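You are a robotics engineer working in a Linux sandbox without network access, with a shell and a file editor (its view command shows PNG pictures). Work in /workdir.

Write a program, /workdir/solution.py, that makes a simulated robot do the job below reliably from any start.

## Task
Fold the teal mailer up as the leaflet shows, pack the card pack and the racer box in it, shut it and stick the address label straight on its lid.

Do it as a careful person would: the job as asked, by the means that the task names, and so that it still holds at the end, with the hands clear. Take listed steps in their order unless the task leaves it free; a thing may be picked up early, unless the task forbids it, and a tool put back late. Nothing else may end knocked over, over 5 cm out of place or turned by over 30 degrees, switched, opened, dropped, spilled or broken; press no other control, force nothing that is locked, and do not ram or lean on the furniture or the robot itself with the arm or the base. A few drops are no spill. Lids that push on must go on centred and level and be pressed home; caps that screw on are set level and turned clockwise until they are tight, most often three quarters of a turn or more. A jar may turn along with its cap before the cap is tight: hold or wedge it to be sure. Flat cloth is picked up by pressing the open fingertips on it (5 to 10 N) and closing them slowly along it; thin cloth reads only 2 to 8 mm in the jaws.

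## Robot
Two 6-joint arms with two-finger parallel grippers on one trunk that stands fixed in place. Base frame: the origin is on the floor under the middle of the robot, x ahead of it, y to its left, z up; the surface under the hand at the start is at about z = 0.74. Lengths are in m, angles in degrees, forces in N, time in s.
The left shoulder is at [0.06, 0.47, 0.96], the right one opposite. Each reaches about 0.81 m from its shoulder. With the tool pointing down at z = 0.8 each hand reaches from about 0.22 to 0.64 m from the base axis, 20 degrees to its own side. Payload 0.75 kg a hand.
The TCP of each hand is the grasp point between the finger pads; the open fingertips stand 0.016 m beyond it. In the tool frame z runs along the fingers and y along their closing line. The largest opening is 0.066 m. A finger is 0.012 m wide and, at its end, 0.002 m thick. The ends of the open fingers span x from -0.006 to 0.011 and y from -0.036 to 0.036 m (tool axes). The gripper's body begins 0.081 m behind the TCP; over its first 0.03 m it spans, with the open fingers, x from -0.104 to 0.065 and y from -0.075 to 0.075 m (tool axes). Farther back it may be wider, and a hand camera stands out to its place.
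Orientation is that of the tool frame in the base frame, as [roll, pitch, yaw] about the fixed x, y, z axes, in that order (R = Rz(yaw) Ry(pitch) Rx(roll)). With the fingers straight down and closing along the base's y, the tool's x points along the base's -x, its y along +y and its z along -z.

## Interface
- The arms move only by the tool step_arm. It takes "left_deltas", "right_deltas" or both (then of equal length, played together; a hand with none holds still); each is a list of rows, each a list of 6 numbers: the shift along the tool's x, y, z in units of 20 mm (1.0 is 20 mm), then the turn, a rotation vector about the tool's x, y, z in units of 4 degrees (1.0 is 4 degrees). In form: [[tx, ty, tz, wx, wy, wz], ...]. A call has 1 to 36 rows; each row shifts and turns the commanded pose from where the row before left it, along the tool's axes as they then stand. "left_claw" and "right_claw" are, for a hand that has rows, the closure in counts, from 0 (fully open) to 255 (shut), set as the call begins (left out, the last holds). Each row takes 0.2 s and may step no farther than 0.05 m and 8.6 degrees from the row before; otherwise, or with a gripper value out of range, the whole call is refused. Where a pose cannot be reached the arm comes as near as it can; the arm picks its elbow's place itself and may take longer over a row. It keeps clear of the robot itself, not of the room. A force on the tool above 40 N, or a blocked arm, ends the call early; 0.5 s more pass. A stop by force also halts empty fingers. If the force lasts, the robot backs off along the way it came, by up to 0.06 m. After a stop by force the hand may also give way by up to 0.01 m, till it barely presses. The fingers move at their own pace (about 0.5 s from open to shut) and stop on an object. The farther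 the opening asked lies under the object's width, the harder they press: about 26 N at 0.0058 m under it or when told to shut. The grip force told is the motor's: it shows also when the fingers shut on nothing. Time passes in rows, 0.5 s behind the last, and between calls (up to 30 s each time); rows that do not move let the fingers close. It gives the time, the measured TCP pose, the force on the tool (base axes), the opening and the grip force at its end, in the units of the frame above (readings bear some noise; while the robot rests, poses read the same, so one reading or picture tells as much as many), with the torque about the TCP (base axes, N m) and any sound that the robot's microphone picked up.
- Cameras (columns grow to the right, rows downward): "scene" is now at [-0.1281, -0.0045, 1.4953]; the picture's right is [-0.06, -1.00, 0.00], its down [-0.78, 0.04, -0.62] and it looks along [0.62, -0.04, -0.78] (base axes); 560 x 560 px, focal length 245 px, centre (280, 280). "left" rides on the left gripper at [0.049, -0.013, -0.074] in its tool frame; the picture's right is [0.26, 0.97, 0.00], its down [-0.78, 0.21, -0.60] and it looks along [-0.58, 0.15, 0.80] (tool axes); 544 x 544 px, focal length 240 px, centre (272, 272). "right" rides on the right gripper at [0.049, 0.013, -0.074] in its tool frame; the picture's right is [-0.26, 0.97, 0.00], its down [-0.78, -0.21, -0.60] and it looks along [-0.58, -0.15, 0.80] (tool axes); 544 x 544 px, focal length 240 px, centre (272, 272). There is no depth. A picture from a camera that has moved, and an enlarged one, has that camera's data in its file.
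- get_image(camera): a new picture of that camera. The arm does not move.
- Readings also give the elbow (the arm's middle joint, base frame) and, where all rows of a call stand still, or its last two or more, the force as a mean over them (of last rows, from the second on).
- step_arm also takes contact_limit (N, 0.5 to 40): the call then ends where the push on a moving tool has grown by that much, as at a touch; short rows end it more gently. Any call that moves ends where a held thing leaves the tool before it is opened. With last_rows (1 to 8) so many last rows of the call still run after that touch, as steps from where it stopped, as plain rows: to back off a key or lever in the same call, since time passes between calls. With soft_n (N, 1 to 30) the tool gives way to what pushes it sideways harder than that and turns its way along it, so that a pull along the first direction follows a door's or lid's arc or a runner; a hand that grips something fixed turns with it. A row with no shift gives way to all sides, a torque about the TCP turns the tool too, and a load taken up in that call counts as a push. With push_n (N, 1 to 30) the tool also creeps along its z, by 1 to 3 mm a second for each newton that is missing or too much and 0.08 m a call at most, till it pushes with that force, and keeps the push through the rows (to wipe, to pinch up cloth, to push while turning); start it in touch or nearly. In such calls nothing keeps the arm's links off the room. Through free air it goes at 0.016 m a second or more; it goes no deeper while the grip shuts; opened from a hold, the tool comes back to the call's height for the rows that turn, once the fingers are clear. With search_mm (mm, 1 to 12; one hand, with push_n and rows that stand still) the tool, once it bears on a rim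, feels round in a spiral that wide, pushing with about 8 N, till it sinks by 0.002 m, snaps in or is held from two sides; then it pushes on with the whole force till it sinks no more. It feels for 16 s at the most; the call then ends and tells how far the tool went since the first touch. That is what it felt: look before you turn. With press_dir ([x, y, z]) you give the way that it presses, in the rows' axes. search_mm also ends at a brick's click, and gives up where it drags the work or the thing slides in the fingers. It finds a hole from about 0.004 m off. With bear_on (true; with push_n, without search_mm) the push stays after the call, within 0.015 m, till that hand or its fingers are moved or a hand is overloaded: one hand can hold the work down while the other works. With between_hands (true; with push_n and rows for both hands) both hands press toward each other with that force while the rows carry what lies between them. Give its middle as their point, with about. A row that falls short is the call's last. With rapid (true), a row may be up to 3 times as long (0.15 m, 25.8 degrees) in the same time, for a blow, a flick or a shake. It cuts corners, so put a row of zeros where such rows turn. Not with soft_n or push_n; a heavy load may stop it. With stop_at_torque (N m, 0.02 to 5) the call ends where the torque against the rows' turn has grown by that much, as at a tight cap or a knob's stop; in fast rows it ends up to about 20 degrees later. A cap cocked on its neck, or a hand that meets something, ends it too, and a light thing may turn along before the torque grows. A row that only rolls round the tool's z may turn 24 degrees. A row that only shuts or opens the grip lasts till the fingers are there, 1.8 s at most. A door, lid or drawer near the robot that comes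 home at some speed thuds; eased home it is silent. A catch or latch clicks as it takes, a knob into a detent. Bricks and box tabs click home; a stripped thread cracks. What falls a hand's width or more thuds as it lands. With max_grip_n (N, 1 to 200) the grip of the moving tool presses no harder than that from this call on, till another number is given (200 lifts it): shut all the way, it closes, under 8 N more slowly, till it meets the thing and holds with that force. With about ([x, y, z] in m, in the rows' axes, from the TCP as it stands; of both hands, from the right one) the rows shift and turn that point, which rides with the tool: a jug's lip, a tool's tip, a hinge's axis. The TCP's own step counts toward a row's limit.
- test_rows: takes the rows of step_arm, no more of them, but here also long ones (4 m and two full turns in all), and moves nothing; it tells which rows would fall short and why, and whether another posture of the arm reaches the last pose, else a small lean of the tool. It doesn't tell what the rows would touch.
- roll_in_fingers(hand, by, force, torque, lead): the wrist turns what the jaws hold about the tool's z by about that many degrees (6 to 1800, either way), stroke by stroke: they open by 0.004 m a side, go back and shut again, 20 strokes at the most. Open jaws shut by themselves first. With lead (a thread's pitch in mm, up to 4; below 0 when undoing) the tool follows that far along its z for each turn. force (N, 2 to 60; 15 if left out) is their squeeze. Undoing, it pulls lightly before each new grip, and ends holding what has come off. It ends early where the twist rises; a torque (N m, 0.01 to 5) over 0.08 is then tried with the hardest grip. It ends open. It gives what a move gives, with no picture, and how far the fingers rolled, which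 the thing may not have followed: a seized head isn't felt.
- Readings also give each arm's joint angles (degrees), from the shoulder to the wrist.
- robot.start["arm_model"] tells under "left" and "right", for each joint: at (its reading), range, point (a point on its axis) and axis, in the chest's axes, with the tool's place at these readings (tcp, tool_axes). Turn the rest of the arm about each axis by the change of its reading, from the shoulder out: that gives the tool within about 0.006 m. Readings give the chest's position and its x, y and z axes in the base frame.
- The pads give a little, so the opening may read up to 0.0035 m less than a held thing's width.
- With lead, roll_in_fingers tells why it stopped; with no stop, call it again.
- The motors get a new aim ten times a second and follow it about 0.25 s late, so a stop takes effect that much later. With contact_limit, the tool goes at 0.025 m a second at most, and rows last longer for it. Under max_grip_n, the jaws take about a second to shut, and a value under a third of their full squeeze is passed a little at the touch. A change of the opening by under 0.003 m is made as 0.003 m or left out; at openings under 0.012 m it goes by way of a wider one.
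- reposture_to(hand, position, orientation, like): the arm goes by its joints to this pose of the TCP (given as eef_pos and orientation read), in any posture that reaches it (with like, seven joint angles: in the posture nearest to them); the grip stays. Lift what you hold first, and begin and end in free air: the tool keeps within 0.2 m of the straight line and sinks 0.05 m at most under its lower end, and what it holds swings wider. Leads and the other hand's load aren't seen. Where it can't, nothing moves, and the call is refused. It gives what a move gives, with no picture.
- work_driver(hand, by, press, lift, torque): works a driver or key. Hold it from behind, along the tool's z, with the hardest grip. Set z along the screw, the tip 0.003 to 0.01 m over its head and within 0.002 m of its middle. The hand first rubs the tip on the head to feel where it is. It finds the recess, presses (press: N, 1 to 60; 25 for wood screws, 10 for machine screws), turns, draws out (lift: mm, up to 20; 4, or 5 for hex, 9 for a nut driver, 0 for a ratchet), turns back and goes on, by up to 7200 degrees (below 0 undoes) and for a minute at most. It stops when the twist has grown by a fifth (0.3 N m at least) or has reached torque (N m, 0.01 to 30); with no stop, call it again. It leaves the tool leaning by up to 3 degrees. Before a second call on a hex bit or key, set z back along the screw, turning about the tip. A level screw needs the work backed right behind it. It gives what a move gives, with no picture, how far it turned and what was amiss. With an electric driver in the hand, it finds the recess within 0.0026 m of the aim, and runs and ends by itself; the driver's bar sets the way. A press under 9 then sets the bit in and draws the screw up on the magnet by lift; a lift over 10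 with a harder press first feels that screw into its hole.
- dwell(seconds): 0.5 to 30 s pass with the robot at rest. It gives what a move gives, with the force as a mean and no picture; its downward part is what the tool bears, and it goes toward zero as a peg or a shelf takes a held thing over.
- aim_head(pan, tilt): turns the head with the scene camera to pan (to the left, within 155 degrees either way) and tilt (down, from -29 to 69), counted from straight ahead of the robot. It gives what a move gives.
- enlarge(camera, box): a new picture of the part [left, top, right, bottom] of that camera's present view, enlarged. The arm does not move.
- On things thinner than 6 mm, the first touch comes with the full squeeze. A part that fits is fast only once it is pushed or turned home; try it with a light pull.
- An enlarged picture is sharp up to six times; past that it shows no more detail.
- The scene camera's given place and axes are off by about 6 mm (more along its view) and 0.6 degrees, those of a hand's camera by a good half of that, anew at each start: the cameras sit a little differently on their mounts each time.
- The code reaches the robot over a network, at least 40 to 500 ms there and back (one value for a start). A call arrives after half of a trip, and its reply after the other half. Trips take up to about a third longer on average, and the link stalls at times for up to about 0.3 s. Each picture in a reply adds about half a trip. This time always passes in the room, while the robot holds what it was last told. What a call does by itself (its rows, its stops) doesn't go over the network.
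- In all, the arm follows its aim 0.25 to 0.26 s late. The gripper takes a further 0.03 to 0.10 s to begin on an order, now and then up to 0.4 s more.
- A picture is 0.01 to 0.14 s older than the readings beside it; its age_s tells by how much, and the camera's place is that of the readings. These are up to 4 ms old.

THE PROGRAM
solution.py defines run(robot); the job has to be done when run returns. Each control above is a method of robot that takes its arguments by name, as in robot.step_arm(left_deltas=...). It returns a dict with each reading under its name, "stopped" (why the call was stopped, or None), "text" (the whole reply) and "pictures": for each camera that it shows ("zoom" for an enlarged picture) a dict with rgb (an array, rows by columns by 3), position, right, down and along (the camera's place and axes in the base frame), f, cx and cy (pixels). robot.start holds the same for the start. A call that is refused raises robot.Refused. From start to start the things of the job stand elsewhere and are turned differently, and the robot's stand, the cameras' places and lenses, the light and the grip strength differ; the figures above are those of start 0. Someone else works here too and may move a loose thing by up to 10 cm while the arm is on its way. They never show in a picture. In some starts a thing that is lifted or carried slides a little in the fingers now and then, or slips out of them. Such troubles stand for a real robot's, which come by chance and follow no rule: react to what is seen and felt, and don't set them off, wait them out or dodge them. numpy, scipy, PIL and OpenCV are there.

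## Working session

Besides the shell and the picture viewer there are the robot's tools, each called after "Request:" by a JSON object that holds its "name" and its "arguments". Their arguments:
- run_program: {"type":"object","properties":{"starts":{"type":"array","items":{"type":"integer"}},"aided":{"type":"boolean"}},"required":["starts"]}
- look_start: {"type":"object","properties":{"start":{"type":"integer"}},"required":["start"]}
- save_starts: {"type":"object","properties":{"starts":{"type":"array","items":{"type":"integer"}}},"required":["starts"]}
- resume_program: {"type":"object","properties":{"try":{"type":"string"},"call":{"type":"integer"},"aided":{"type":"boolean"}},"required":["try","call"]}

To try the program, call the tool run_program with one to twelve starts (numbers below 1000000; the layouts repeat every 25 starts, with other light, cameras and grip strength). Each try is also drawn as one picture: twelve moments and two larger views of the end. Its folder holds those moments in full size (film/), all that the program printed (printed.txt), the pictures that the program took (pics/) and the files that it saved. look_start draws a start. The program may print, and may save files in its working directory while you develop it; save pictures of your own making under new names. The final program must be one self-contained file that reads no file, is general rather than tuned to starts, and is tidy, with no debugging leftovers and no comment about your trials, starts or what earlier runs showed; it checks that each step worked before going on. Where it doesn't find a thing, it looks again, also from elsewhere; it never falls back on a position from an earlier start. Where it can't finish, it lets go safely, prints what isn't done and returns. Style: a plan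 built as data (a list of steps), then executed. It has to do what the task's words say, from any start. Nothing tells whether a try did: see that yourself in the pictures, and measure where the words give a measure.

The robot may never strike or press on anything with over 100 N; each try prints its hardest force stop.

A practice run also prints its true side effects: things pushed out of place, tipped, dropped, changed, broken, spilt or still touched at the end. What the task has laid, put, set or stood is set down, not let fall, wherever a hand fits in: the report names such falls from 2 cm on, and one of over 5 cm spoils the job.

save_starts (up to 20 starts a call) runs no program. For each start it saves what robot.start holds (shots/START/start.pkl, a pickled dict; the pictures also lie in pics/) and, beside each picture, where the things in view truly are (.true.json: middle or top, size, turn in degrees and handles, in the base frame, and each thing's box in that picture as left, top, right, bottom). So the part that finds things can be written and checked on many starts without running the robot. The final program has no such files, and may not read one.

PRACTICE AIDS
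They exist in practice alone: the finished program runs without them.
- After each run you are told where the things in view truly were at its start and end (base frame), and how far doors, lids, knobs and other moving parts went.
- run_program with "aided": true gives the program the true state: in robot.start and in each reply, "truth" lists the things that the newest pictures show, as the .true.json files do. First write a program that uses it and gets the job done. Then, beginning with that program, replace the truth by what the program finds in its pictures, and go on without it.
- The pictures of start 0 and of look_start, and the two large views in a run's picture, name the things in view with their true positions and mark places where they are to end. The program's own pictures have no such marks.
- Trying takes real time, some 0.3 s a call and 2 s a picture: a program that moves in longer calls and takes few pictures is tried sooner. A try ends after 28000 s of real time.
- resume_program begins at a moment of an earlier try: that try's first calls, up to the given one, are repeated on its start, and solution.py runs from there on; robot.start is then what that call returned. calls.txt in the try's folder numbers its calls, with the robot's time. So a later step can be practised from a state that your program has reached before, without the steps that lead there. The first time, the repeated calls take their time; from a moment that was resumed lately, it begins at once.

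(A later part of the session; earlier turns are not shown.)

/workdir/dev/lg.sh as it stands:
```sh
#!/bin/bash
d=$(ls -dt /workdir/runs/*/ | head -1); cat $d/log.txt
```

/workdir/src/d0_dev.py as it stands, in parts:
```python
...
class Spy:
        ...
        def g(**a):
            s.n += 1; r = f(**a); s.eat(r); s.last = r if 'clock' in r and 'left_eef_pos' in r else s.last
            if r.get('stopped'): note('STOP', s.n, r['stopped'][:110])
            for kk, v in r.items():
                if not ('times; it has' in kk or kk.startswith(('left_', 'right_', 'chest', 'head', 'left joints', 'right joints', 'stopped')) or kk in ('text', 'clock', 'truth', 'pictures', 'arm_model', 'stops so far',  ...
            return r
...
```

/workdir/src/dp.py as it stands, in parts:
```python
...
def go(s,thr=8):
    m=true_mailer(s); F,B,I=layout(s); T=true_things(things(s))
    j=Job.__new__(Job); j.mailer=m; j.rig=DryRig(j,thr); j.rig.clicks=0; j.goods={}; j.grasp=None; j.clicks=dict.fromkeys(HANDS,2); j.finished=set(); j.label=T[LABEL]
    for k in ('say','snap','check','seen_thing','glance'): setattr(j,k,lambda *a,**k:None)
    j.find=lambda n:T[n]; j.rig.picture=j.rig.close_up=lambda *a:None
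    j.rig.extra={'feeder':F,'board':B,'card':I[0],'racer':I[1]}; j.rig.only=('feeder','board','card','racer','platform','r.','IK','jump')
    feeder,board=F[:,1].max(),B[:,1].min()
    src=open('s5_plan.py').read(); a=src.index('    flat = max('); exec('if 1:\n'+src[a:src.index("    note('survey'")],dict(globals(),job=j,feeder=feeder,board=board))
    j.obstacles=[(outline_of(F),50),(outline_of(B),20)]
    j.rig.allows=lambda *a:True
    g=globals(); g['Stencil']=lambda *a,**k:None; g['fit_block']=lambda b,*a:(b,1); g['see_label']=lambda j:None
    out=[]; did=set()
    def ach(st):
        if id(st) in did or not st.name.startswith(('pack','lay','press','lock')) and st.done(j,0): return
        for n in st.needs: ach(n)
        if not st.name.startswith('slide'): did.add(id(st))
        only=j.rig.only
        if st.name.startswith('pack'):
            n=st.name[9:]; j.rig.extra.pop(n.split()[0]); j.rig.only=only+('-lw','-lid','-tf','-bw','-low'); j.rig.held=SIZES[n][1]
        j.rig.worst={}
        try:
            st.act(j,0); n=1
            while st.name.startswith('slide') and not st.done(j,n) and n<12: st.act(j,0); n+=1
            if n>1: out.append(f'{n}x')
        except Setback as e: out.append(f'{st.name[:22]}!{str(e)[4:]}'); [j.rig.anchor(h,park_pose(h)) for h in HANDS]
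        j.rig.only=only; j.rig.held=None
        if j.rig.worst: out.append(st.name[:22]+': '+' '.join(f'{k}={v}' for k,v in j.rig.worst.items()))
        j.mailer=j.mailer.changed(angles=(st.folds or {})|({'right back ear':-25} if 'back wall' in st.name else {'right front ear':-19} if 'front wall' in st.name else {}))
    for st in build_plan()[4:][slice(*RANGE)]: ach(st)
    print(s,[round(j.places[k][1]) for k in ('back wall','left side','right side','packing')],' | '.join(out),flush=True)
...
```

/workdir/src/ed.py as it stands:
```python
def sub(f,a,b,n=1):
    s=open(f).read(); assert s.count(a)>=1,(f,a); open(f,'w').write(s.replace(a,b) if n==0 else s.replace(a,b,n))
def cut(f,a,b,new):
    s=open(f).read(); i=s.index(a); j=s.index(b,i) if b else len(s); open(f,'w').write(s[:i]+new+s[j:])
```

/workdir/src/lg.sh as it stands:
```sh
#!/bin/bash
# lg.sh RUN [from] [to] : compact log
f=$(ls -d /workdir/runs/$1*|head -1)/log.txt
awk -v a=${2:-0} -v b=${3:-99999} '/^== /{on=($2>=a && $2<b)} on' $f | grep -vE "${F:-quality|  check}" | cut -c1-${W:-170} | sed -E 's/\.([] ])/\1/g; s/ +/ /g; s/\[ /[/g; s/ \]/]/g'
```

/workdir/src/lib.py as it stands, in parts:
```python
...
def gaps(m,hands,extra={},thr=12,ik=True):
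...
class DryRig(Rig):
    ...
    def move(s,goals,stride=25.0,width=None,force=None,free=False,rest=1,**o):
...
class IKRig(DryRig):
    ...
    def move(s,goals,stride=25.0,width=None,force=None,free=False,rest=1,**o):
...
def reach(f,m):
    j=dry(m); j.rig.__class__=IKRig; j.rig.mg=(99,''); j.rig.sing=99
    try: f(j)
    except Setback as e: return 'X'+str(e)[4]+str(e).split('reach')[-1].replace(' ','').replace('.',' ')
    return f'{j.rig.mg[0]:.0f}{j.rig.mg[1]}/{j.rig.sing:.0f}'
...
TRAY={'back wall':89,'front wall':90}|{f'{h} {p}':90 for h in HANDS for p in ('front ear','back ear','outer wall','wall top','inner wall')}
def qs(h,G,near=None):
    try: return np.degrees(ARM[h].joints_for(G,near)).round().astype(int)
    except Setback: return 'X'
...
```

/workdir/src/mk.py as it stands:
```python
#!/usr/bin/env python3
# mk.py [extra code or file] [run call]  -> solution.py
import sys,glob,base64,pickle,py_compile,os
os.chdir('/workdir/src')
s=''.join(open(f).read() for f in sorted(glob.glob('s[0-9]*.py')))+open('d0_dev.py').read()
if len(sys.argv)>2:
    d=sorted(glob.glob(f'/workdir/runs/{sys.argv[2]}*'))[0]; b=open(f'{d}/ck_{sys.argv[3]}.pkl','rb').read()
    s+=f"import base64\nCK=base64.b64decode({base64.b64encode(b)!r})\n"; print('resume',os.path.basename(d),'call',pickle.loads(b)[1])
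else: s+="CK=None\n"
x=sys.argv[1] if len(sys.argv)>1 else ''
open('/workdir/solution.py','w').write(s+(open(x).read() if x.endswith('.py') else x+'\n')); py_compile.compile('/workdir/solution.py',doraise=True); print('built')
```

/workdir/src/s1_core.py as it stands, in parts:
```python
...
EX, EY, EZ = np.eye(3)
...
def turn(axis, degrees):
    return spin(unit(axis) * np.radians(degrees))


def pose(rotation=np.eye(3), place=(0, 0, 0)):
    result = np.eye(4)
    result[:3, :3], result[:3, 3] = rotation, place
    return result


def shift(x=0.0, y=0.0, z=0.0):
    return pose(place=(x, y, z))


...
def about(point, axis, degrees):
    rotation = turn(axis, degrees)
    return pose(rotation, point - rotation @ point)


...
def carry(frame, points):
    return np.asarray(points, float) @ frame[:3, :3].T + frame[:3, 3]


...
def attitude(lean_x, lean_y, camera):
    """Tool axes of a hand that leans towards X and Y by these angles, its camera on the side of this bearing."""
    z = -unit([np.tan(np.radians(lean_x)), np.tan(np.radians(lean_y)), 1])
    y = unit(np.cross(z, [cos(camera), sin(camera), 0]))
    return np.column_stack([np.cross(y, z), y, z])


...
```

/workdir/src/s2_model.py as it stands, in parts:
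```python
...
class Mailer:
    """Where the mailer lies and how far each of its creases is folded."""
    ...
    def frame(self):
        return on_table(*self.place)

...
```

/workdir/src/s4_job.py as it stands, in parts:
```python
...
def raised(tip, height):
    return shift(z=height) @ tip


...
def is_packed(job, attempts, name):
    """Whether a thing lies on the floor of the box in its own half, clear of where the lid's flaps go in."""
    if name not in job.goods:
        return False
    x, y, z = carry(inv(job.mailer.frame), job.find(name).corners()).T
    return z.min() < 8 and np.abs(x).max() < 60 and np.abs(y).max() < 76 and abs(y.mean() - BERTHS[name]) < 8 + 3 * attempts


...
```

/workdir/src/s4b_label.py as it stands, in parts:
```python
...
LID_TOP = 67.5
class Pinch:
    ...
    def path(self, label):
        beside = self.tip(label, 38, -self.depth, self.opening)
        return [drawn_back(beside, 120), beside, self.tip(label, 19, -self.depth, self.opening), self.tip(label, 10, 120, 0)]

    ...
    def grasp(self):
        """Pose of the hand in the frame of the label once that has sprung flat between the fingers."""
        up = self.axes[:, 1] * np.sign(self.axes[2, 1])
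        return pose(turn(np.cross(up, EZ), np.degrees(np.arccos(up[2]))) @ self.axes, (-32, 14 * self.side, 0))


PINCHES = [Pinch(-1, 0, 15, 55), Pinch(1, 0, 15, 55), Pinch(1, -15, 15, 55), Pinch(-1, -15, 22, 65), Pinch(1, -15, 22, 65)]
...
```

```bash
cd /workdir/src; cat > /tmp/e.py <<'EOF'
from ed import *
sub('s4_job.py',"z.min() < 8 and np.abs(x).max() < 60 and np.abs(y).max() < 76","z.min() < 8 and abs(x.mean()) < 25 and np.abs(y).max() < 76")
sub('dp.py',"g['see_label']=","g['fit_edges']=lambda b,*a:(b,1); g['see_label']=")
EOF
PYTHONPATH=. python3 /tmp/e.py; cat > /tmp/t.py <<'EOF'
import sys; sys.path.insert(0,'/workdir/src')
from lib import *
for y in (5,20,35):
  m=Mailer(392,y,0,TRAY|{'lid':90,'tuck flap':90,'left wing':90,'right wing':90}); home=m.frame@shift(1,0,LID_TOP)
  for pi in (0,1,3):
    p=PINCHES[pi]; grasp=pose(turn(EZ,90+90*p.side))@p.grasp()
    low=home@shift(0,-3.5,-14)@about(29.5*EY,EX,-30)@grasp
    for cam in (90,-90):
        th=pose(attitude(0,27,cam),carry(home,(0,19,1)))
        print(y,pi,cam,{k:v for k,v in gaps(m,{'left':(th,50),'right':(low,14)},thr=30).items() if '-r.' in k or 'IK' in k},qs('left',th))
  print([reach(lambda j:j.rig.move({'left':[raised(pose(attitude(0,14,90),(392,y+d,808)),h) for d in (22,-22) for h in (60,0)]}),m)])
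EOF
OMP_NUM_THREADS=1 python3 /tmp/t.py
```

```text
5 0 90 {'l.f--r.f+': 23, 'l.f--r.f-': 30} [ 47  38  84  28  41 -62]
5 0 -90 {'l.f+-r.f+': 23, 'l.f+-r.f-': 30} [ 46  37  86  29  40 116]
5 1 90 {'l.f+-r.f+': 30, 'l.f+-r.f-': 23} [ 47  38  84  28  41 -62]
5 1 -90 {'l.f--r.f+': 30, 'l.f--r.f-': 23} [ 46  37  86  29  40 116]
5 3 90 {'l.f--r.f+': 23, 'l.f--r.f-': 29} [ 47  38  84  28  41 -62]
5 3 -90 {'l.f+-r.f+': 23, 'l.f+-r.f-': 29} [ 46  37  86  29  40 116]
['21l1/55']
20 0 90 {'l.f--r.f+': 23, 'l.f--r.f-': 30} [ 45  36  88  29  40 -65]
20 0 -90 {'l.f+-r.f+': 23, 'l.f+-r.f-': 30} [ 45  35  89  30  40 114]
20 1 90 {'l.f+-r.f+': 30, 'l.f+-r.f-': 23} [ 45  36  88  29  40 -65]
20 1 -90 {'l.f--r.f+': 30, 'l.f--r.f-': 23} [ 45  35  89  30  40 114]
20 3 90 {'l.f--r.f+': 23, 'l.f--r.f-': 29} [ 45  36  88  29  40 -65]
20 3 -90 {'l.f+-r.f+': 23, 'l.f+-r.f-': 29} [ 45  35  89  30  40 114]
['24l1/53']
35 0 90 {'l.f--r.f+': 23, 'l.f--r.f-': 30} [ 44  34  91  31  40 -67]
35 0 -90 {'l.f+-r.f+': 23, 'l.f+-r.f-': 30} [ 43  34  92  32  39 111]
35 1 90 {'l.f+-r.f+': 30, 'l.f+-r.f-': 23} [ 44  34  91  31  40 -67]
35 1 -90 {'l.f--r.f+': 30, 'l.f--r.f-': 23} [ 43  34  92  32  39 111]
35 3 90 {'l.f--r.f+': 23, 'l.f--r.f-': 29} [ 44  34  91  31  40 -67]
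35 3 -90 {'l.f+-r.f+': 23, 'l.f+-r.f-': 29} [ 43  34  92  32  39 111]
['26l1/52']
```

```bash
cd /workdir/src; F="quality|check|jump" ./lg.sh 084_start26 494 600 | sed -E 's/ (lfe|lbe|lwt|liw|low|fw|tf)=[-0-9\/?]+//g' | cut -c1-130; grep -h "NOTE" ../runs/084_start*/log.txt | grep -v "click\|every row" | cut -d' ' -f3- | sort | uniq -c | sort -rn | head; grep -H "jump" ../runs/084_start*/log.txt | grep -v "teal mailer\|card pack\|racer box" | cut -c10-120 | head
```

```text
== 494 t1041 r1120 roll the right side wall over the ears till its tabs click #0.0
 glance 502 [383 23 1] [1 -2 -0] bw=90 rfe=83/86 rbe=84
 say 506 bw=88 at [383 25 2] tip [0.2 -221.5 19.4] F [-4 -4 4] w 0.0
 say 509 riw=7 rwt=8 row=19 rbe=83 bw=88 at [382 26 2] tip [0 -206.9 40.6] F [-7 -3 4] w 0.0
 say 511 riw=7 rwt=7 row=69 rbe=88 at [382 26 2] tip [0.5 -206 -3.4] F [-5 -5 2] w 0.0
 say 515 rwt=74 riw=12 row=90 rbe=90 rfe=90 at [382 26 2] tip [4.1 -201.4 -1.9] F [-4 -5 5] w 65.9
 glance 516 [383 24 1] [1 -2 -1] bw=90 rfe=83/90 rbe=84/90 row=88 rwt=70/75 riw=20/12
 say 518 rwt=99 riw=13 row=90 rfe=90 rbe=90 at [382 26 2] tip [-1.2 -207.9 -0.8] F [-3 -7 6] w 56.1
 say 520 riw=34 rwt=100 row=90 rfe=90 rbe=90 at [382 26 2] tip [-0 -206.6 -0.5] F [-3 -6 5] w 44.8
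 say 522 riw=61 row=90 rfe=90 rwt=98 rbe=90 at [383 28 3] tip [-0.4 -98.8 13.3] F [-1 -7 8] w 30.7
 say 524 riw=78 row=89 rfe=89 rwt=88 rbe=89 at [382 27 2] tip [0.5 -96.6 15.2] F [-1 -5 6] w 22.3
 say 526 riw=87 row=89 rfe=89 rwt=81 rbe=89 at [382 27 2] tip [0.7 -96.6 15.6] F [-0 -2 6] w 19.6
 say 528 riw=88 row=89 rfe=89 rwt=80 rbe=89 at [382 27 2] tip [0.7 -96.7 15.6] F [-1 -2 7] w 19.3
 say 530 riw=95 row=89 rfe=90 rwt=76 rbe=90 at [380 24 1] tip [0.6 -96 17.9] F [-3 -5 0] w 17.6
 say 532 riw=96 row=89 rfe=90 rbe=90 rwt=76 at [380 24 1] tip [1 -96.2 11.9] F [-1 -0 13] w 18.1
 say 534 riw=88 row=89 rfe=89 rbe=89 rwt=76 at [380 24 1] tip [1.2 -97 12.7] F [-0 -1 -1] w 26.0
look 544 [384 23 3] [1 -3 0] rfe=90/86 rbe=85 row=35/49 rwt=90/41 riw=5/55
== 544 t1134 r1273 roll the right side wall over the ears till its tabs click #1.0
 glance 553 [384 24 4] [1 -3 -0] bw=90 rfe=90/86 rbe=85 row=35? rwt=90? riw=5?
 say 556 rwt=53 riw=56 row=82 rbe=89 rfe=89 at [383 27 4] tip [2.2 -140 -2.1] F [-4 -4 1] w 65.9
 glance 557 [384 25 3] [1 -2 -1] bw=90? rfe=90 rbe=85/89 row=88/82 rwt=70/53 riw=20/56
 say 559 riw=71 rwt=52 row=80 rfe=89 rbe=89 at [383 27 4] tip [2.7 -218.7 -1.3] F [0 -0 4] w 56.1
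 say 561 riw=75 row=87 rwt=67 rfe=89 rbe=89 at [383 27 4] tip [1.6 -212.8 -0.2] F [-4 -7 4] w 44.9
 say 563 riw=81 row=89 rfe=89 rbe=89 rwt=80 at [383 28 4] tip [-0.5 -97.7 8.3] F [-3 -6 4] w 30.2
STOP 564 stopped in row 4 (right hand): the held thing left the tool; the commanded pose is now the measured one
trouble {'right': (array([60., 40., 95., -47., 32., 95]), (np.float64(10.569843870771468), np.float64(1.257358270528017)))}
 say 567 row=90 riw=104 rfe=90 rbe=90 rwt=71 at [383 28 4] tip [2 -97.2 11.7] F [3 4 -6] w 18.2
STOP 568 stopped in row 4 (right hand): the held thing left the tool; the commanded pose is now the measured one
trouble {'right': (array([60., 40., 95., -48., 33., 95]), (np.float64(8.633160368936267), np.float64(1.1085945612424106)))}
 say 571 row=90 riw=104 rfe=90 rbe=90 rwt=75 at [383 27 4] tip [2.7 -96.3 13.2] F [1 1 -4] w 12.2
 say 573 row=90 riw=102 rfe=90 rbe=90 rwt=79 at [384 27 4] tip [1.9 -95.8 13.7] F [0 -3 -1] w 8.5
 say 575 row=90 riw=102 rfe=90 rbe=90 rwt=79 at [384 26 4] tip [0.2 -96 20.8] F [-2 -5 -8] w 9.0
NOTE 576 heard : click, click
 say 577 row=90 riw=100 rfe=90 rbe=90 rwt=80 at [383 26 3] tip [2.6 -96.8 7.1] F [1 4 10] w 9.0
 say 579 riw=99 row=90 rfe=90 rwt=80 rbe=90 at [383 26 3] tip [4.6 -100.3 19.7] F [1 -0 -7] w 26.0
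look 593 [385 24 4] [0 -2 -0] row=89 rwt=90/80 riw=90/99
== 593 t1222 r1407 press the right side wall home #0.0
 say 602 rwt=80 row=90 riw=99 rfe=90 rbe=90 bw=89 at [385 26 4] tip [-1.1 -92.1 69.4] F [-6 -5 22] w 0.0
look 607 [385 24 4] [-0 -2 -0] row=89 rwt=90/80 riw=90/99
```

```bash
cd /workdir/src; python3 mk.py "SNAP[0]=True; MOST[0]=4"
```

```text
built
```

Request:
{"name": "run_program", "arguments": {"starts": [27,28,29,32,34,39,41,33,37], "aided": true}}

```text
start 27: the program ran to its end; ended at 489 s after 305 calls; force stops 0; side effects: none; picture: runs/085_start27/film.png
truly, at the start (base frame, m): teal mailer middle [0.329, 0.009, 0.741], turned -93.0 degrees; card pack middle [0.295, 0.363, 0.758], turned -115.0 degrees; teal mailer inside top [0.333, 0.009, 0.743], turned -93.0 degrees; racer box middle [0.41, 0.303, 0.76], turned -122.0 degrees; address label middle [0.252, -0.374, 0.815], turned -86.0 degrees; order board middle [0.357, 0.331, 0.744], turned -118.0 degrees; teal mailer left inner wall middle [0.338, 0.206, 0.741], turned to 0.0 degrees (shut 90.0, open 0.0); teal mailer right front ear middle [0.236, -0.102, 0.741], turned to -0.0 degrees (shut 90.0, open 0.0); teal mailer right outer wall middle [0.323, -0.117, 0.741], turned to -0.0 degrees (shut 90.0, open 0.0); teal mailer front wall middle [0.24, 0.013, 0.741], turned to 0.0 degrees (shut 90.0, open 0.0); teal mailer right wall top middle [0.321, -0.153, 0.741], turned to 0.0 degrees (shut 90.0, open 0.0); teal mailer left wall top middle [0.336, 0.171, 0.741], turned to 0.0 degrees (shut 90.0, open 0.0); teal mailer right inner wall middle [0.32, -0.188, 0.741], turned to 0.0 degrees (shut 90.0, open 0.0); teal mailer left back ear middle [0.421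, 0.12, 0.741], turned to 0.0 degrees (shut 90.0, open 0.0); teal mailer right back ear middle [0.411, -0.11, 0.741], turned to 0.0 degrees (shut 90.0, open 0.0); teal mailer left outer wall middle [0.334, 0.135, 0.741], turned to -0.0 degrees (shut 90.0, open 0.0)
truly, at the end (base frame, m): teal mailer middle [0.415, -0.027, 0.741], turned -99.0 degrees; card pack middle [0.295, 0.363, 0.758], turned -115.0 degrees; teal mailer inside top [0.419, -0.028, 0.743], turned -99.0 degrees; racer box middle [0.41, 0.303, 0.76], turned -122.0 degrees; address label middle [0.252, -0.374, 0.815], turned -86.0 degrees; teal mailer right lid wing middle [0.457, -0.141, 0.862], turned to 0.1 degrees (shut 90.0, open 0.0); label feeder middle [0.294, -0.371, 0.777], turned -86.0 degrees; order board middle [0.357, 0.331, 0.744], turned -118.0 degrees; teal mailer right inner wall middle [0.385, -0.222, 0.742], turned to -0.1 degrees (shut 90.0, open 0.0); teal mailer right wall top middle [0.39, -0.187, 0.742], turned to -0.0 degrees (shut 90.0, open 0.0); teal mailer right back ear middle [0.466, -0.148, 0.772], turned to -28.4 degrees (shut 90.0, open 0.0); teal mailer left inner wall middle [0.444, 0.168, 0.742], turned to 0.0 degrees (shut 90.0, open 0.0); teal mailer right outer wall middle [0.396, -0.152, 0.742], turned to 0.1 degrees (shut 90.0, open 0.0); teal mailer left lid wing middle [0.489, 0.069, 0.862], turned to 0.0 degrees (shut 90.0, open 0.0); teal mailer tuck flap middle [0.474, -0.036, 0.945], turned to 0.0 degrees (shut 90.0, open 0.0); teal mailer left wall top middle [0.439, 0.133, 0.742], turned to -0.0 degrees (shut 90.0, open 0.0)
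truly, parts that move: teal mailer left inner wall turns from 90 (shut) to 0 (open) degrees: 0 at the start, 0 to 0.4 on the way, 0 at the end; teal mailer right front ear turns from 90 (shut) to 0 (open) degrees: -0 at the start, -0 to 0.4 on the way, 0.4 at the end; teal mailer right outer wall turns from 90 (shut) to 0 (open) degrees: -0 at the start, -0 to 0.3 on the way, 0.1 at the end; teal mailer front wall turns from 90 (shut) to 0 (open) degrees: 0 at the start, 0 to 1.2 on the way, 0 at the end; teal mailer right wall top turns from 90 (shut) to 0 (open) degrees: 0 at the start, -0.1 to 0.1 on the way, -0 at the end; teal mailer left wall top turns from 90 (shut) to 0 (open) degrees: 0 at the start, 0 to 1.2 on the way, -0 at the end; teal mailer right inner wall turns from 90 (shut) to 0 (open) degrees: 0 at the start, -0.1 to 0.1 on the way, -0.1 at the end; teal mailer left back ear turns from 90 (shut) to 0 (open) degrees: 0 at the start, -46.4 to 107.6 on the way, 6.1 at the end
fold the front wall: a move was stopped: left hand out of reach, approached as far as the arm can
fold the front wall: a move was stopped: left hand out of reach, approached as far as the arm can
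fold the front wall: a move was stopped: left hand out of reach, approached as far as the arm can
fold the front wall: a move was stopped: left hand out of reach, approached as far as the arm can

start 28: the program ran to its end; ended at 1603 s after 821 calls; force stops 1, the hardest at 40 N; side effects: order label is still touched; picture: runs/085_start28/film.png
truly, at the start (base frame, m): teal mailer middle [0.277, 0.024, 0.741], turned -122.0 degrees; card pack middle [0.559, 0.352, 0.758], turned 99.0 degrees; teal mailer inside top [0.28, 0.022, 0.743], turned -122.0 degrees; racer box middle [0.429, 0.338, 0.76], turned 92.0 degrees; address label middle [0.267, -0.351, 0.815], turned -100.0 degrees; teal mailer right back ear middle [0.29, -0.12, 0.741], turned to 0.0 degrees (shut 90.0, open 0.0); teal mailer back wall middle [0.352, -0.023, 0.741], turned to -0.0 degrees (shut 90.0, open 0.0); teal mailer right lid wing middle [0.37, -0.16, 0.741], turned to 0.0 degrees (shut 90.0, open 0.0); teal mailer lid middle [0.426, -0.07, 0.741], turned to -0.0 degrees (shut 90.0, open 0.0); order board middle [0.489, 0.344, 0.744], turned 96.0 degrees; teal mailer left inner wall middle [0.381, 0.191, 0.741], turned to 0.0 degrees (shut 90.0, open 0.0); teal mailer right outer wall middle [0.21, -0.083, 0.741], turned to -0.0 degrees (shut 90.0, open 0.0); teal mailer left wall top middle [0.363, 0.161, 0.741], turned to 0.0 degrees (shut 90.0, open 0.0); teal mailer right wall top middle [0.191, -0.113, 0.741], turned to -0.0 degrees (shut 90.0, open 0.0); teal mailer tuck flap middle [0.497, -0.114, 0.741], turned to -0.0 degrees (shut 90.0, open 0.0); teal mailer left outer wall middle [0.344, 0.131, 0.741], turned to -0.0 degrees (shut 90.0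, open 0.0)
truly, at the end (base frame, m): teal mailer middle [0.402, 0.012, 0.741], turned -93.0 degrees; address label middle [0.404, -0.288, 0.945], turned 108.0 degrees; label feeder middle [0.308, -0.358, 0.777], turned -100.0 degrees; teal mailer left wall top middle [0.407, 0.102, 0.806], turned to 93.0 degrees (shut 90.0, open 0.0); order board middle [0.489, 0.344, 0.744], turned 96.0 degrees; teal mailer left outer wall middle [0.407, 0.105, 0.774], turned to 89.6 degrees (shut 90.0, open 0.0); teal mailer right wall top middle [0.396, -0.078, 0.806], turned to 93.8 degrees (shut 90.0, open 0.0); teal mailer left front ear middle [0.376, 0.103, 0.773], turned to 89.5 degrees (shut 90.0, open 0.0); teal mailer left lid wing middle [0.408, 0.093, 0.78], turned to 90.5 degrees (shut 90.0, open 0.0); teal mailer left inner wall middle [0.407, 0.098, 0.774], turned to 86.3 degrees (shut 90.0, open 0.0); teal mailer right outer wall middle [0.396, -0.082, 0.774], turned to 89.6 degrees (shut 90.0, open 0.0); teal mailer right front ear middle [0.365, -0.076, 0.773], turned to 89.5 degrees (shut 90.0, open 0.0); teal mailer right lid wing middle [0.398, -0.07, 0.78], turned to 90.7 degrees (shut 90.0, open 0.0); teal mailer right inner wall middle [0.397, -0.075, 0.774], turned to 85.6 degrees (shut 90.0, open 0.0); teal mailer lid middle [0.402, 0.012, 0.804], turned to 91.4 degrees (shut 90.0, open 0.0); teal mailer front wall middle [0.345, 0.015, 0.774], turned to 89.4 degrees (shut 90.0, open 0.0)
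truly, parts that move: teal mailer right back ear turns from 90 (shut) to 0 (open) degrees: 0 at the start, -51.3 to 151.8 on the way, 89.5 at the end; teal mailer back wall turns from 90 (shut) to 0 (open) degrees: -0 at the start, -0 to 154 on the way, 90.9 at the end; teal mailer right lid wing turns from 90 (shut) to 0 (open) degrees: 0 at the start, -0.2 to 157.2 on the way, 90.7 at the end; teal mailer lid turns from 90 (shut) to 0 (open) degrees: -0 at the start, -1.7 to 91.5 on the way, 91.4 at the end; teal mailer left inner wall turns from 90 (shut) to 0 (open) degrees: 0 at the start, 0 to 98.9 on the way, 86.3 at the end; teal mailer right outer wall turns from 90 (shut) to 0 (open) degrees: -0 at the start, -0 to 90.4 on the way, 89.6 at the end; teal mailer left wall top turns from 90 (shut) to 0 (open) degrees: 0 at the start, 0 to 99.5 on the way, 93 at the end; teal mailer right wall top turns from 90 (shut) to 0 (open) degrees: -0 at the start, -0.1 to 99.4 on the way, 93.8 at the end
slide the mailer into place for the back ear: a move was stopped: stopped in row 3 (right hand): the force on the tool passed its limit at 40 N (the readings are from after the stop); the commanded pose is now the measured one
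lay the label on the lid: reposture_to was refused: it found no way there; nothing moved
lay the label on the lid: reposture_to was refused: it found no way there; nothing moved
lay the label on the lid: reposture_to was refused: it found no way there; nothing moved
lay the label on the lid: reposture_to was refused: it found no way there; nothing moved

start 29: the program ran to its end; ended at 1550 s after 869 calls; force stops 0; side effects: none; picture: runs/085_start29/film.png
truly, at the start (base frame, m): teal mailer middle [0.267, -0.044, 0.741], turned -83.0 degrees; card pack middle [0.287, 0.415, 0.758], turned 170.0 degrees; teal mailer inside top [0.271, -0.044, 0.743], turned -83.0 degrees; racer box middle [0.259, 0.288, 0.76], turned 163.0 degrees; address label middle [0.254, -0.364, 0.815], turned -84.0 degrees; teal mailer back wall middle [0.355, -0.033, 0.741], turned to -0.0 degrees (shut 90.0, open 0.0); teal mailer right back ear middle [0.368, -0.147, 0.741], turned to 0.0 degrees (shut 90.0, open 0.0); teal mailer right outer wall middle [0.283, -0.169, 0.741], turned to -0.0 degrees (shut 90.0, open 0.0); teal mailer lid middle [0.442, -0.022, 0.741], turned to -0.0 degrees (shut 90.0, open 0.0); teal mailer right lid wing middle [0.456, -0.127, 0.741], turned to 0.0 degrees (shut 90.0, open 0.0); teal mailer right wall top middle [0.287, -0.205, 0.741], turned to 0.0 degrees (shut 90.0, open 0.0); order board middle [0.272, 0.347, 0.744], turned 167.0 degrees; teal mailer left back ear middle [0.339, 0.081, 0.741], turned to 0.0 degrees (shut 90.0, open 0.0); teal mailer right inner wall middle [0.292, -0.24, 0.741], turned to 0.0 degrees (shut 90.0, open 0.0); teal mailer right front ear middle [0.195, -0.169, 0.741], turned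 to -0.0 degrees (shut 90.0, open 0.0); teal mailer left inner wall middle [0.242, 0.151, 0.741], turned to 0.0 degrees (shut 90.0, open 0.0)
truly, at the end (base frame, m): teal mailer middle [0.403, 0.019, 0.741], turned -93.0 degrees; address label middle [0.407, 0.019, 0.806], turned -90.0 degrees; label feeder middle [0.296, -0.36, 0.777], turned -84.0 degrees; teal mailer left wall top middle [0.408, 0.109, 0.807], turned to 89.9 degrees (shut 90.0, open 0.0); order board middle [0.273, 0.35, 0.744], turned 168.0 degrees; teal mailer left outer wall middle [0.408, 0.113, 0.774], turned to 89.6 degrees (shut 90.0, open 0.0); teal mailer left lid wing middle [0.409, 0.101, 0.78], turned to 89.6 degrees (shut 90.0, open 0.0); teal mailer left inner wall middle [0.407, 0.106, 0.775], turned to 89.4 degrees (shut 90.0, open 0.0); teal mailer right wall top middle [0.398, -0.071, 0.806], turned to 94.2 degrees (shut 90.0, open 0.0); teal mailer right outer wall middle [0.398, -0.074, 0.774], turned to 89.6 degrees (shut 90.0, open 0.0); teal mailer right lid wing middle [0.4, -0.063, 0.78], turned to 90.0 degrees (shut 90.0, open 0.0); teal mailer right inner wall middle [0.398, -0.067, 0.774], turned to 85.1 degrees (shut 90.0, open 0.0); teal mailer lid middle [0.403, 0.019, 0.804], turned to 91.5 degrees (shut 90.0, open 0.0); teal mailer front wall middle [0.346, 0.022, 0.774], turned to 89.4 degrees (shut 90.0, open 0.0); teal mailer tuck flap middle [0.349, 0.022, 0.773], turned to 88.1 degrees (shut 90.0, open 0.0); teal mailer back wall middle [0.459, 0.016, 0.774], turned to 90.9 degrees (shut 90.0, open 0.0)
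truly, parts that move: teal mailer back wall turns from 90 (shut) to 0 (open) degrees: -0 at the start, -0 to 153.3 on the way, 90.9 at the end; teal mailer right back ear turns from 90 (shut) to 0 (open) degrees: 0 at the start, -49 to 149.3 on the way, 89.5 at the end; teal mailer right outer wall turns from 90 (shut) to 0 (open) degrees: -0 at the start, -0 to 90.4 on the way, 89.6 at the end; teal mailer lid turns from 90 (shut) to 0 (open) degrees: -0 at the start, -3 to 91.5 on the way, 91.5 at the end; teal mailer right lid wing turns from 90 (shut) to 0 (open) degrees: 0 at the start, -0.6 to 157.3 on the way, 90 at the end; teal mailer right wall top turns from 90 (shut) to 0 (open) degrees: 0 at the start, -0.3 to 99.5 on the way, 94.2 at the end; teal mailer left back ear turns from 90 (shut) to 0 (open) degrees: 0 at the start, -44.9 to 156.1 on the way, 89.5 at the end; teal mailer right inner wall turns from 90 (shut) to 0 (open) degrees: 0 at the start, 0 to 109.6 on the way, 85.1 at the end

start 32: the program ran to its end; ended at 1083 s after 643 calls; force stops 0; side effects: none; picture: runs/085_start32/film.png
truly, at the start (base frame, m): teal mailer middle [0.35, 0.11, 0.741], turned -109.0 degrees; card pack middle [0.249, 0.447, 0.758], turned -76.0 degrees; teal mailer inside top [0.354, 0.109, 0.743], turned -109.0 degrees; racer box middle [0.376, 0.472, 0.76], turned -83.0 degrees; address label middle [0.321, -0.366, 0.815], turned -58.0 degrees; teal mailer right wall top middle [0.299, -0.043, 0.741], turned to 0.0 degrees (shut 90.0, open 0.0); teal mailer right outer wall middle [0.31, -0.009, 0.741], turned to -0.0 degrees (shut 90.0, open 0.0); teal mailer right inner wall middle [0.288, -0.077, 0.741], turned to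 0.0 degrees (shut 90.0, open 0.0); teal mailer right front ear middle [0.231, 0.029, 0.741], turned to -0.0 degrees (shut 90.0, open 0.0); order board middle [0.317, 0.46, 0.744], turned -79.0 degrees; teal mailer right back ear middle [0.397, -0.027, 0.741], turned to 0.0 degrees (shut 90.0, open 0.0); teal mailer front wall middle [0.266, 0.138, 0.741], turned to 0.0 degrees (shut 90.0, open 0.0); teal mailer back wall middle [0.435, 0.082, 0.741], turned to -0.0 degrees (shut 90.0, open 0.0); teal mailer right lid wing middle [0.484, -0.047, 0.741], turned to 0.0 degrees (shut 90.0, open 0.0); teal mailer left inner wall middle [0.413, 0.297, 0.741], turned to 0.0 degrees (shut 90.0, open 0.0); teal mailer left wall top middle [0.402, 0.263, 0.741], turned to 0.0 degrees (shut 90.0, open 0.0)
truly, at the end (base frame, m): teal mailer middle [0.394, 0.024, 0.741], turned -90.0 degrees; card pack middle [0.249, 0.447, 0.758], turned -76.0 degrees; teal mailer inside top [0.398, 0.024, 0.743], turned -90.0 degrees; racer box middle [0.376, 0.472, 0.76], turned -83.0 degrees; address label middle [0.321, -0.366, 0.815], turned -58.0 degrees; label feeder middle [0.357, -0.344, 0.777], turned -58.0 degrees; teal mailer left lid wing middle [0.452, 0.129, 0.862], turned to 0.2 degrees (shut 90.0, open 0.0); teal mailer right lid wing middle [0.451, -0.083, 0.862], turned to 0.0 degrees (shut 90.0, open 0.0); teal mailer left wall top middle [0.394, 0.114, 0.807], turned to 87.2 degrees (shut 90.0, open 0.0); teal mailer left outer wall middle [0.394, 0.117, 0.774], turned to 89.6 degrees (shut 90.0, open 0.0); teal mailer left front ear middle [0.363, 0.114, 0.773], turned to 89.5 degrees (shut 90.0, open 0.0); teal mailer left inner wall middle [0.394, 0.11, 0.775],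 turned to 92.1 degrees (shut 90.0, open 0.0); teal mailer left back ear middle [0.426, 0.114, 0.773], turned to 89.5 degrees (shut 90.0, open 0.0); teal mailer right wall top middle [0.394, -0.067, 0.807], turned to 81.4 degrees (shut 90.0, open 0.0); teal mailer tuck flap middle [0.452, 0.023, 0.945], turned to 0.0 degrees (shut 90.0, open 0.0); order board middle [0.317, 0.46, 0.744], turned -79.0 degrees
truly, parts that move: teal mailer right wall top turns from 90 (shut) to 0 (open) degrees: 0 at the start, -0.1 to 99.6 on the way, 81.4 at the end; teal mailer right outer wall turns from 90 (shut) to 0 (open) degrees: -0 at the start, -0 to 90.4 on the way, 89.6 at the end; teal mailer right inner wall turns from 90 (shut) to 0 (open) degrees: 0 at the start, -0.1 to 106 on the way, 97.9 at the end; teal mailer right front ear turns from 90 (shut) to 0 (open) degrees: -0 at the start, -40 to 145.9 on the way, 89.5 at the end; teal mailer right back ear turns from 90 (shut) to 0 (open) degrees: 0 at the start, -48.2 to 148.6 on the way, 89.5 at the end; teal mailer front wall turns from 90 (shut) to 0 (open) degrees: 0 at the start, -0.3 to 151.3 on the way, 90 at the end; teal mailer back wall turns from 90 (shut) to 0 (open) degrees: -0 at the start, -0 to 153.1 on the way, 89.5 at the end; teal mailer right lid wing turns from 90 (shut) to 0 (open) degrees: 0 at the start, 0 to 0 on the way, 0 at the end
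pack the card pack: a move was stopped: left hand out of reach, approached as far as the arm can
pack the card pack: a move was stopped: left hand out of reach, approached as far as the arm can
pack the card pack: a move was stopped: left hand out of reach, approached as far as the arm can
pack the card pack: a move was stopped: left hand out of reach, approached as far as the arm can

start 34: the program ran to its end; ended at 1443 s after 892 calls; force stops 0; side effects: none; picture: runs/085_start34/film.png
truly, at the start (base frame, m): teal mailer middle [0.361, -0.038, 0.741], turned -110.0 degrees; card pack middle [0.446, 0.418, 0.758], turned 175.0 degrees; teal mailer inside top [0.365, -0.04, 0.743], turned -110.0 degrees; racer box middle [0.428, 0.289, 0.76], turned 168.0 degrees; address label middle [0.364, -0.408, 0.815], turned -118.0 degrees; teal mailer left front ear middle [0.318, 0.099, 0.741], turned to -0.0 degrees (shut 90.0, open 0.0); teal mailer right outer wall middle [0.318, -0.157, 0.741], turned to -0.0 degrees (shut 90.0, open 0.0); teal mailer left wall top middle [0.416, 0.114, 0.741], turned to 0.0 degrees (shut 90.0, open 0.0); teal mailer left outer wall middle [0.404, 0.08, 0.741], turned to -0.0 degrees (shut 90.0, open 0.0); teal mailer left inner wall middle [0.428, 0.147, 0.741], turned to 0.0 degrees (shut 90.0, open 0.0); teal mailer right wall top middle [0.306, -0.191, 0.741], turned to 0.0 degrees (shut 90.0, open 0.0); teal mailer right back ear middle [0.405, -0.176, 0.741], turned to 0.0 degrees (shut 90.0, open 0.0); teal mailer right front ear middle [0.24, -0.117, 0.741], turned to -0.0 degrees (shut 90.0, open 0.0); teal mailer back wall middle [0.445, -0.069, 0.741], turned to -0.0 degrees (shut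 90.0, open 0.0); teal mailer front wall middle [0.278, -0.008, 0.741], turned to 0.0 degrees (shut 90.0, open 0.0); teal mailer right inner wall middle [0.294, -0.224, 0.741], turned to 0.0 degrees (shut 90.0, open 0.0)
truly, at the end (base frame, m): teal mailer middle [0.394, 0.017, 0.741], turned -92.0 degrees; address label middle [0.397, 0.017, 0.807], turned -89.0 degrees; order board middle [0.436, 0.348, 0.744], turned 172.0 degrees; label feeder middle [0.4, -0.427, 0.777], turned -118.0 degrees; teal mailer left wall top middle [0.398, 0.107, 0.807], turned to 81.2 degrees (shut 90.0, open 0.0); teal mailer left outer wall middle [0.398, 0.111, 0.774], turned to 89.6 degrees (shut 90.0, open 0.0); teal mailer left lid wing middle [0.399, 0.099, 0.78], turned to 89.1 degrees (shut 90.0, open 0.0); teal mailer left inner wall middle [0.397, 0.103, 0.776], turned to 98.1 degrees (shut 90.0, open 0.0); teal mailer right wall top middle [0.39, -0.073, 0.807], turned to 87.8 degrees (shut 90.0, open 0.0); teal mailer right outer wall middle [0.39, -0.076, 0.774], turned to 89.6 degrees (shut 90.0, open 0.0); teal mailer right lid wing middle [0.392, -0.065, 0.78], turned to 89.1 degrees (shut 90.0, open 0.0); teal mailer right inner wall middle [0.39, -0.069, 0.775], turned to 91.6 degrees (shut 90.0, open 0.0); teal mailer lid middle [0.394, 0.017, 0.804], turned to 91.5 degrees (shut 90.0, open 0.0); teal mailer front wall middle [0.337, 0.019, 0.774], turned to 89.4 degrees (shut 90.0, open 0.0); teal mailer tuck flap middle [0.34, 0.019, 0.773], turned to 88.1 degrees (shut 90.0, open 0.0); teal mailer back wall middle [0.45, 0.015, 0.774], turned to 90.9 degrees (shut 90.0, open 0.0)
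truly, parts that move: teal mailer left front ear turns from 90 (shut) to 0 (open) degrees: -0 at the start, -42.8 to 145.1 on the way, 89.5 at the end; teal mailer right outer wall turns from 90 (shut) to 0 (open) degrees: -0 at the start, -0 to 90.4 on the way, 89.6 at the end; teal mailer left wall top turns from 90 (shut) to 0 (open) degrees: 0 at the start, 0 to 99.3 on the way, 81.2 at the end; teal mailer left outer wall turns from 90 (shut) to 0 (open) degrees: -0 at the start, -0.2 to 90.4 on the way, 89.6 at the end; teal mailer left inner wall turns from 90 (shut) to 0 (open) degrees: 0 at the start, 0 to 109.7 on the way, 98.1 at the end; teal mailer right wall top turns from 90 (shut) to 0 (open) degrees: 0 at the start, -0.1 to 99.3 on the way, 87.8 at the end; teal mailer right back ear turns from 90 (shut) to 0 (open) degrees: 0 at the start, -46.4 to 143 on the way, 89.5 at the end; teal mailer right front ear turns from 90 (shut) to 0 (open) degrees: -0 at the start, -43.2 to 149.6 on the way, 89.5 at the end

start 39: the program ran to its end; ended at 1312 s after 796 calls; force stops 0; side effects: none; picture: runs/085_start39/film.png
truly, at the start (base frame, m): teal mailer middle [0.282, -0.024, 0.741], turned -53.0 degrees; card pack middle [0.373, 0.311, 0.758], turned -100.0 degrees; teal mailer inside top [0.285, -0.022, 0.743], turned -53.0 degrees; racer box middle [0.499, 0.281, 0.76], turned -107.0 degrees; address label middle [0.251, -0.418, 0.815], turned -88.0 degrees; teal mailer right outer wall middle [0.357, -0.126, 0.741], turned to -0.0 degrees (shut 90.0, open 0.0); teal mailer right front ear middle [0.28, -0.169, 0.741], turned to -0.0 degrees (shut 90.0, open 0.0); teal mailer right wall top middle [0.378,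 -0.154, 0.741], turned to 0.0 degrees (shut 90.0, open 0.0); teal mailer right inner wall middle [0.399, -0.183, 0.741], turned to 0.0 degrees (shut 90.0, open 0.0); teal mailer left lid wing middle [0.361, 0.166, 0.741], turned to 0.0 degrees (shut 90.0, open 0.0); teal mailer left back ear middle [0.284, 0.12, 0.741], turned to 0.0 degrees (shut 90.0, open 0.0); teal mailer front wall middle [0.211, -0.077, 0.741], turned to 0.0 degrees (shut 90.0, open 0.0); teal mailer right back ear middle [0.421, -0.065, 0.741], turned to 0.0 degrees (shut 90.0, open 0.0); teal mailer lid middle [0.424, 0.081, 0.741], turned to -0.0 degrees (shut 90.0, open 0.0); teal mailer back wall middle [0.354, 0.029, 0.741], turned to -0.0 degrees (shut 90.0, open 0.0); teal mailer left outer wall middle [0.207, 0.077, 0.741], turned to -0.0 degrees (shut 90.0, open 0.0)
truly, at the end (base frame, m): teal mailer middle [0.393, 0.018, 0.741], turned -92.0 degrees; card pack middle [0.394, -0.005, 0.752], turned -92.0 degrees; teal mailer inside top [0.397, 0.018, 0.743], turned -92.0 degrees; racer box middle [0.397, 0.052, 0.754], turned 178.0 degrees; address label middle [0.251, -0.418, 0.815], turned -88.0 degrees; teal mailer left lid wing middle [0.436, 0.098, 0.865], turned to 90.4 degrees (shut 90.0, open 0.0); order board middle [0.441, 0.295, 0.744], turned -103.0 degrees; label feeder middle [0.292, -0.417, 0.777], turned -88.0 degrees; teal mailer left wall top middle [0.395, 0.108, 0.807], turned to 84.7 degrees (shut 90.0, open 0.0); teal mailer right lid wing middle [0.431, -0.065, 0.865], turned to 90.2 degrees (shut 90.0, open 0.0); teal mailer left outer wall middle [0.395, 0.111, 0.774], turned to 89.6 degrees (shut 90.0, open 0.0); teal mailer left front ear middle [0.364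, 0.109, 0.773], turned to 89.5 degrees (shut 90.0, open 0.0); teal mailer left inner wall middle [0.395, 0.104, 0.775], turned to 94.6 degrees (shut 90.0, open 0.0); teal mailer right wall top middle [0.39, -0.072, 0.807], turned to 83.1 degrees (shut 90.0, open 0.0); teal mailer tuck flap middle [0.444, 0.016, 0.933], turned to 59.8 degrees (shut 90.0, open 0.0); teal mailer right outer wall middle [0.39, -0.076, 0.774], turned to 89.6 degrees (shut 90.0, open 0.0)
truly, parts that move: teal mailer right outer wall turns from 90 (shut) to 0 (open) degrees: -0 at the start, -0 to 90.4 on the way, 89.6 at the end; teal mailer right front ear turns from 90 (shut) to 0 (open) degrees: -0 at the start, -37.1 to 144.1 on the way, 89.5 at the end; teal mailer right wall top turns from 90 (shut) to 0 (open) degrees: 0 at the start, 0 to 99.7 on the way, 83.1 at the end; teal mailer right inner wall turns from 90 (shut) to 0 (open) degrees: 0 at the start, -0.1 to 106.2 on the way, 96.2 at the end; teal mailer left lid wing turns from 90 (shut) to 0 (open) degrees: 0 at the start, 0 to 159.3 on the way, 90.4 at the end; teal mailer left back ear turns from 90 (shut) to 0 (open) degrees: 0 at the start, -48.3 to 152.8 on the way, 89.5 at the end; teal mailer front wall turns from 90 (shut) to 0 (open) degrees: 0 at the start, -0.6 to 150.6 on the way, 89.8 at the end; teal mailer right back ear turns from 90 (shut) to 0 (open) degrees: 0 at the start, -53.6 to 151.6 on the way, 89.5 at the end
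shut the lid: the left hand cannot reach [459.  43. 977.]
shut the lid: the left hand cannot reach [453.  43. 930.]
shut the lid: the left hand cannot reach [452.  43. 931.]
shut the lid: the left hand cannot reach [453.  43. 929.]

start 41: the program ran to its end; ended at 1902 s after 915 calls; force stops 0; side effects: none; picture: runs/085_start41/film.png
truly, at the start (base frame, m): teal mailer middle [0.322, -0.116, 0.742], turned -136.0 degrees; card pack middle [0.28, 0.29, 0.758], turned -21.0 degrees; teal mailer inside top [0.325, -0.119, 0.743], turned -136.0 degrees; racer box middle [0.333, 0.409, 0.76], turned -28.0 degrees; address label middle [0.277, -0.432, 0.815], turned -63.0 degrees; teal mailer back wall middle [0.383, -0.181, 0.742], turned to -0.0 degrees (shut 90.0, open 0.0); teal mailer left back ear middle [0.466, -0.1, 0.742], turned to -0.0 degrees (shut 90.0, open 0.0); teal mailer lid middle [0.444, -0.244, 0.742], turned to 0.0 degrees (shut 90.0, open 0.0); teal mailer left outer wall middle [0.413, -0.029, 0.742], turned to -0.0 degrees (shut 90.0, open 0.0); teal mailer right back ear middle [0.299, -0.259, 0.742], turned to -0.0 degrees (shut 90.0, open 0.0); teal mailer left lid wing middle [0.521, -0.171, 0.742], turned to -0.0 degrees (shut 90.0, open 0.0); teal mailer left wall top middle [0.439, -0.004, 0.742], turned to 0.0 degrees (shut 90.0, open 0.0); teal mailer front wall middle [0.261, -0.052, 0.742], turned to -0.0 degrees (shut 90.0, open 0.0); teal mailer right outer wall middle [0.231, -0.203, 0.742], turned to -0.0 degrees (shut 90.0, open 0.0); teal mailer right lid wing middle [0.367, -0.317, 0.742], turned to -0.0 degrees (shut 90.0, open 0.0); teal mailer left front ear middle [0.345, 0.027, 0.742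], turned to -0.0 degrees (shut 90.0, open 0.0)
truly, at the end (base frame, m): address label middle [0.391, 0.015, 0.806], turned -87.0 degrees; label feeder middle [0.314, -0.413, 0.777], turned -63.0 degrees; order board middle [0.309, 0.354, 0.744], turned -24.0 degrees; teal mailer left wall top middle [0.39, 0.106, 0.807], turned to 88.6 degrees (shut 90.0, open 0.0); teal mailer left outer wall middle [0.39, 0.109, 0.774], turned to 89.6 degrees (shut 90.0, open 0.0); teal mailer left lid wing middle [0.392, 0.097, 0.78], turned to 91.0 degrees (shut 90.0, open 0.0); teal mailer left inner wall middle [0.39, 0.102, 0.775], turned to 90.8 degrees (shut 90.0, open 0.0); teal mailer right wall top middle [0.39, -0.075, 0.807], turned to 82.6 degrees (shut 90.0, open 0.0); teal mailer right outer wall middle [0.39, -0.078, 0.774], turned to 89.6 degrees (shut 90.0, open 0.0); teal mailer right inner wall middle [0.39, -0.071, 0.775], turned to 96.7 degrees (shut 90.0, open 0.0); teal mailer right lid wing middle [0.392, -0.066, 0.78], turned to 91.3 degrees (shut 90.0, open 0.0); teal mailer lid middle [0.391, 0.016, 0.804], turned to 91.5 degrees (shut 90.0, open 0.0); teal mailer front wall middle [0.333, 0.016, 0.774], turned to 89.4 degrees (shut 90.0, open 0.0); teal mailer tuck flap middle [0.337, 0.016, 0.773], turned to 88.1 degrees (shut 90.0, open 0.0); teal mailer back wall middle [0.446, 0.016, 0.774], turned to 90.9 degrees (shut 90.0, open 0.0); yellow towel middle [0.604, 0.475, 0.763], its own corners [[0.506, 0.428, 0.743], [0.631, 0.457, 0.743], [0.674, 0.561, 0.743], [0.466, 0.485, 0.743]], 26% lying open
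truly, parts that move: teal mailer back wall turns from 90 (shut) to 0 (open) degrees: -0 at the start, -0.4 to 154.7 on the way, 90.9 at the end; teal mailer left back ear turns from 90 (shut) to 0 (open) degrees: -0 at the start, -47.9 to 153.5 on the way, 89.5 at the end; teal mailer lid turns from 90 (shut) to 0 (open) degrees: 0 at the start, -2.2 to 91.5 on the way, 91.5 at the end; teal mailer left outer wall turns from 90 (shut) to 0 (open) degrees: -0 at the start, -0.1 to 90.4 on the way, 89.6 at the end; teal mailer right back ear turns from 90 (shut) to 0 (open) degrees: -0 at the start, -53.9 to 150.1 on the way, 89.5 at the end; teal mailer left lid wing turns from 90 (shut) to 0 (open) degrees: -0 at the start, -0.5 to 157.3 on the way, 91 at the end; teal mailer left wall top turns from 90 (shut) to 0 (open) degrees: 0 at the start, 0 to 99.4 on the way, 88.6 at the end; teal mailer front wall turns from 90 (shut) to 0 (open) degrees: -0 at the start, -1.7 to 151.1 on the way, 89.4 at the end

start 33: the program ran to its end; ended at 1782 s after 885 calls; force stops 0; side effects: none; picture: runs/085_start33/film.png
truly, at the start (base frame, m): teal mailer middle [0.303, 0.025, 0.742], turned -74.0 degrees; card pack middle [0.294, 0.286, 0.759], turned -24.0 degrees; teal mailer inside top [0.306, 0.026, 0.743], turned -74.0 degrees; racer box middle [0.354, 0.401, 0.76], turned -31.0 degrees; address label middle [0.227, -0.453, 0.815], turned -92.0 degrees; teal mailer right front ear middle [0.249, -0.11, 0.742], turned to -0.0 degrees (shut 90.0, open 0.0); teal mailer right outer wall middle [0.337, -0.097, 0.742], turned to -0.0 degrees (shut 90.0, open 0.0); teal mailer right wall top middle [0.346, -0.131, 0.742], turned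 to -0.0 degrees (shut 90.0, open 0.0); teal mailer front wall middle [0.217, 0.001, 0.742], turned to -0.0 degrees (shut 90.0, open 0.0); teal mailer right inner wall middle [0.356, -0.165, 0.742], turned to -0.0 degrees (shut 90.0, open 0.0); teal mailer right back ear middle [0.418, -0.062, 0.741], turned to 0.0 degrees (shut 90.0, open 0.0); teal mailer left back ear middle [0.356, 0.159, 0.741], turned to 0.0 degrees (shut 90.0, open 0.0); order board middle [0.326, 0.348, 0.745], turned -27.0 degrees; teal mailer left inner wall middle [0.249, 0.214, 0.742], turned to -0.0 degrees (shut 90.0, open 0.0); teal mailer left wall top middle [0.259, 0.18, 0.742], turned to -0.0 degrees (shut 90.0, open 0.0); teal mailer back wall middle [0.388, 0.049, 0.741], turned to 0.0 degrees (shut 90.0, open 0.0)
truly, at the end (base frame, m): address label middle [0.224, -0.474, 0.815], turned -83.0 degrees; order board middle [0.33, 0.349, 0.744], turned -25.0 degrees; teal mailer left wall top middle [0.396, 0.11, 0.807], turned to 84.8 degrees (shut 90.0, open 0.0); teal mailer left outer wall middle [0.396, 0.113, 0.774], turned to 89.6 degrees (shut 90.0, open 0.0); teal mailer left inner wall middle [0.395, 0.106, 0.775], turned to 95.1 degrees (shut 90.0, open 0.0); teal mailer left lid wing middle [0.397, 0.101, 0.78], turned to 90.8 degrees (shut 90.0, open 0.0); label feeder middle [0.265, -0.468, 0.777], turned -83.0 degrees; teal mailer right wall top middle [0.391, -0.071, 0.806], turned to 93.7 degrees (shut 90.0, open 0.0); teal mailer right outer wall middle [0.391, -0.074, 0.774], turned to 89.6 degrees (shut 90.0, open 0.0); teal mailer right lid wing middle [0.393, -0.062, 0.78], turned to 90.4 degrees (shut 90.0, open 0.0); teal mailer right inner wall middle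 [0.391, -0.067, 0.774], turned to 85.6 degrees (shut 90.0, open 0.0); teal mailer lid middle [0.394, 0.02, 0.804], turned to 91.4 degrees (shut 90.0, open 0.0); teal mailer front wall middle [0.337, 0.021, 0.774], turned to 89.5 degrees (shut 90.0, open 0.0); teal mailer tuck flap middle [0.34, 0.021, 0.773], turned to 88.2 degrees (shut 90.0, open 0.0); teal mailer back wall middle [0.449, 0.018, 0.774], turned to 90.9 degrees (shut 90.0, open 0.0); yellow towel middle [0.654, 0.475, 0.763], its own corners [[0.556, 0.428, 0.743], [0.681, 0.457, 0.743], [0.724, 0.561, 0.743], [0.516, 0.485, 0.743]], 26% lying open
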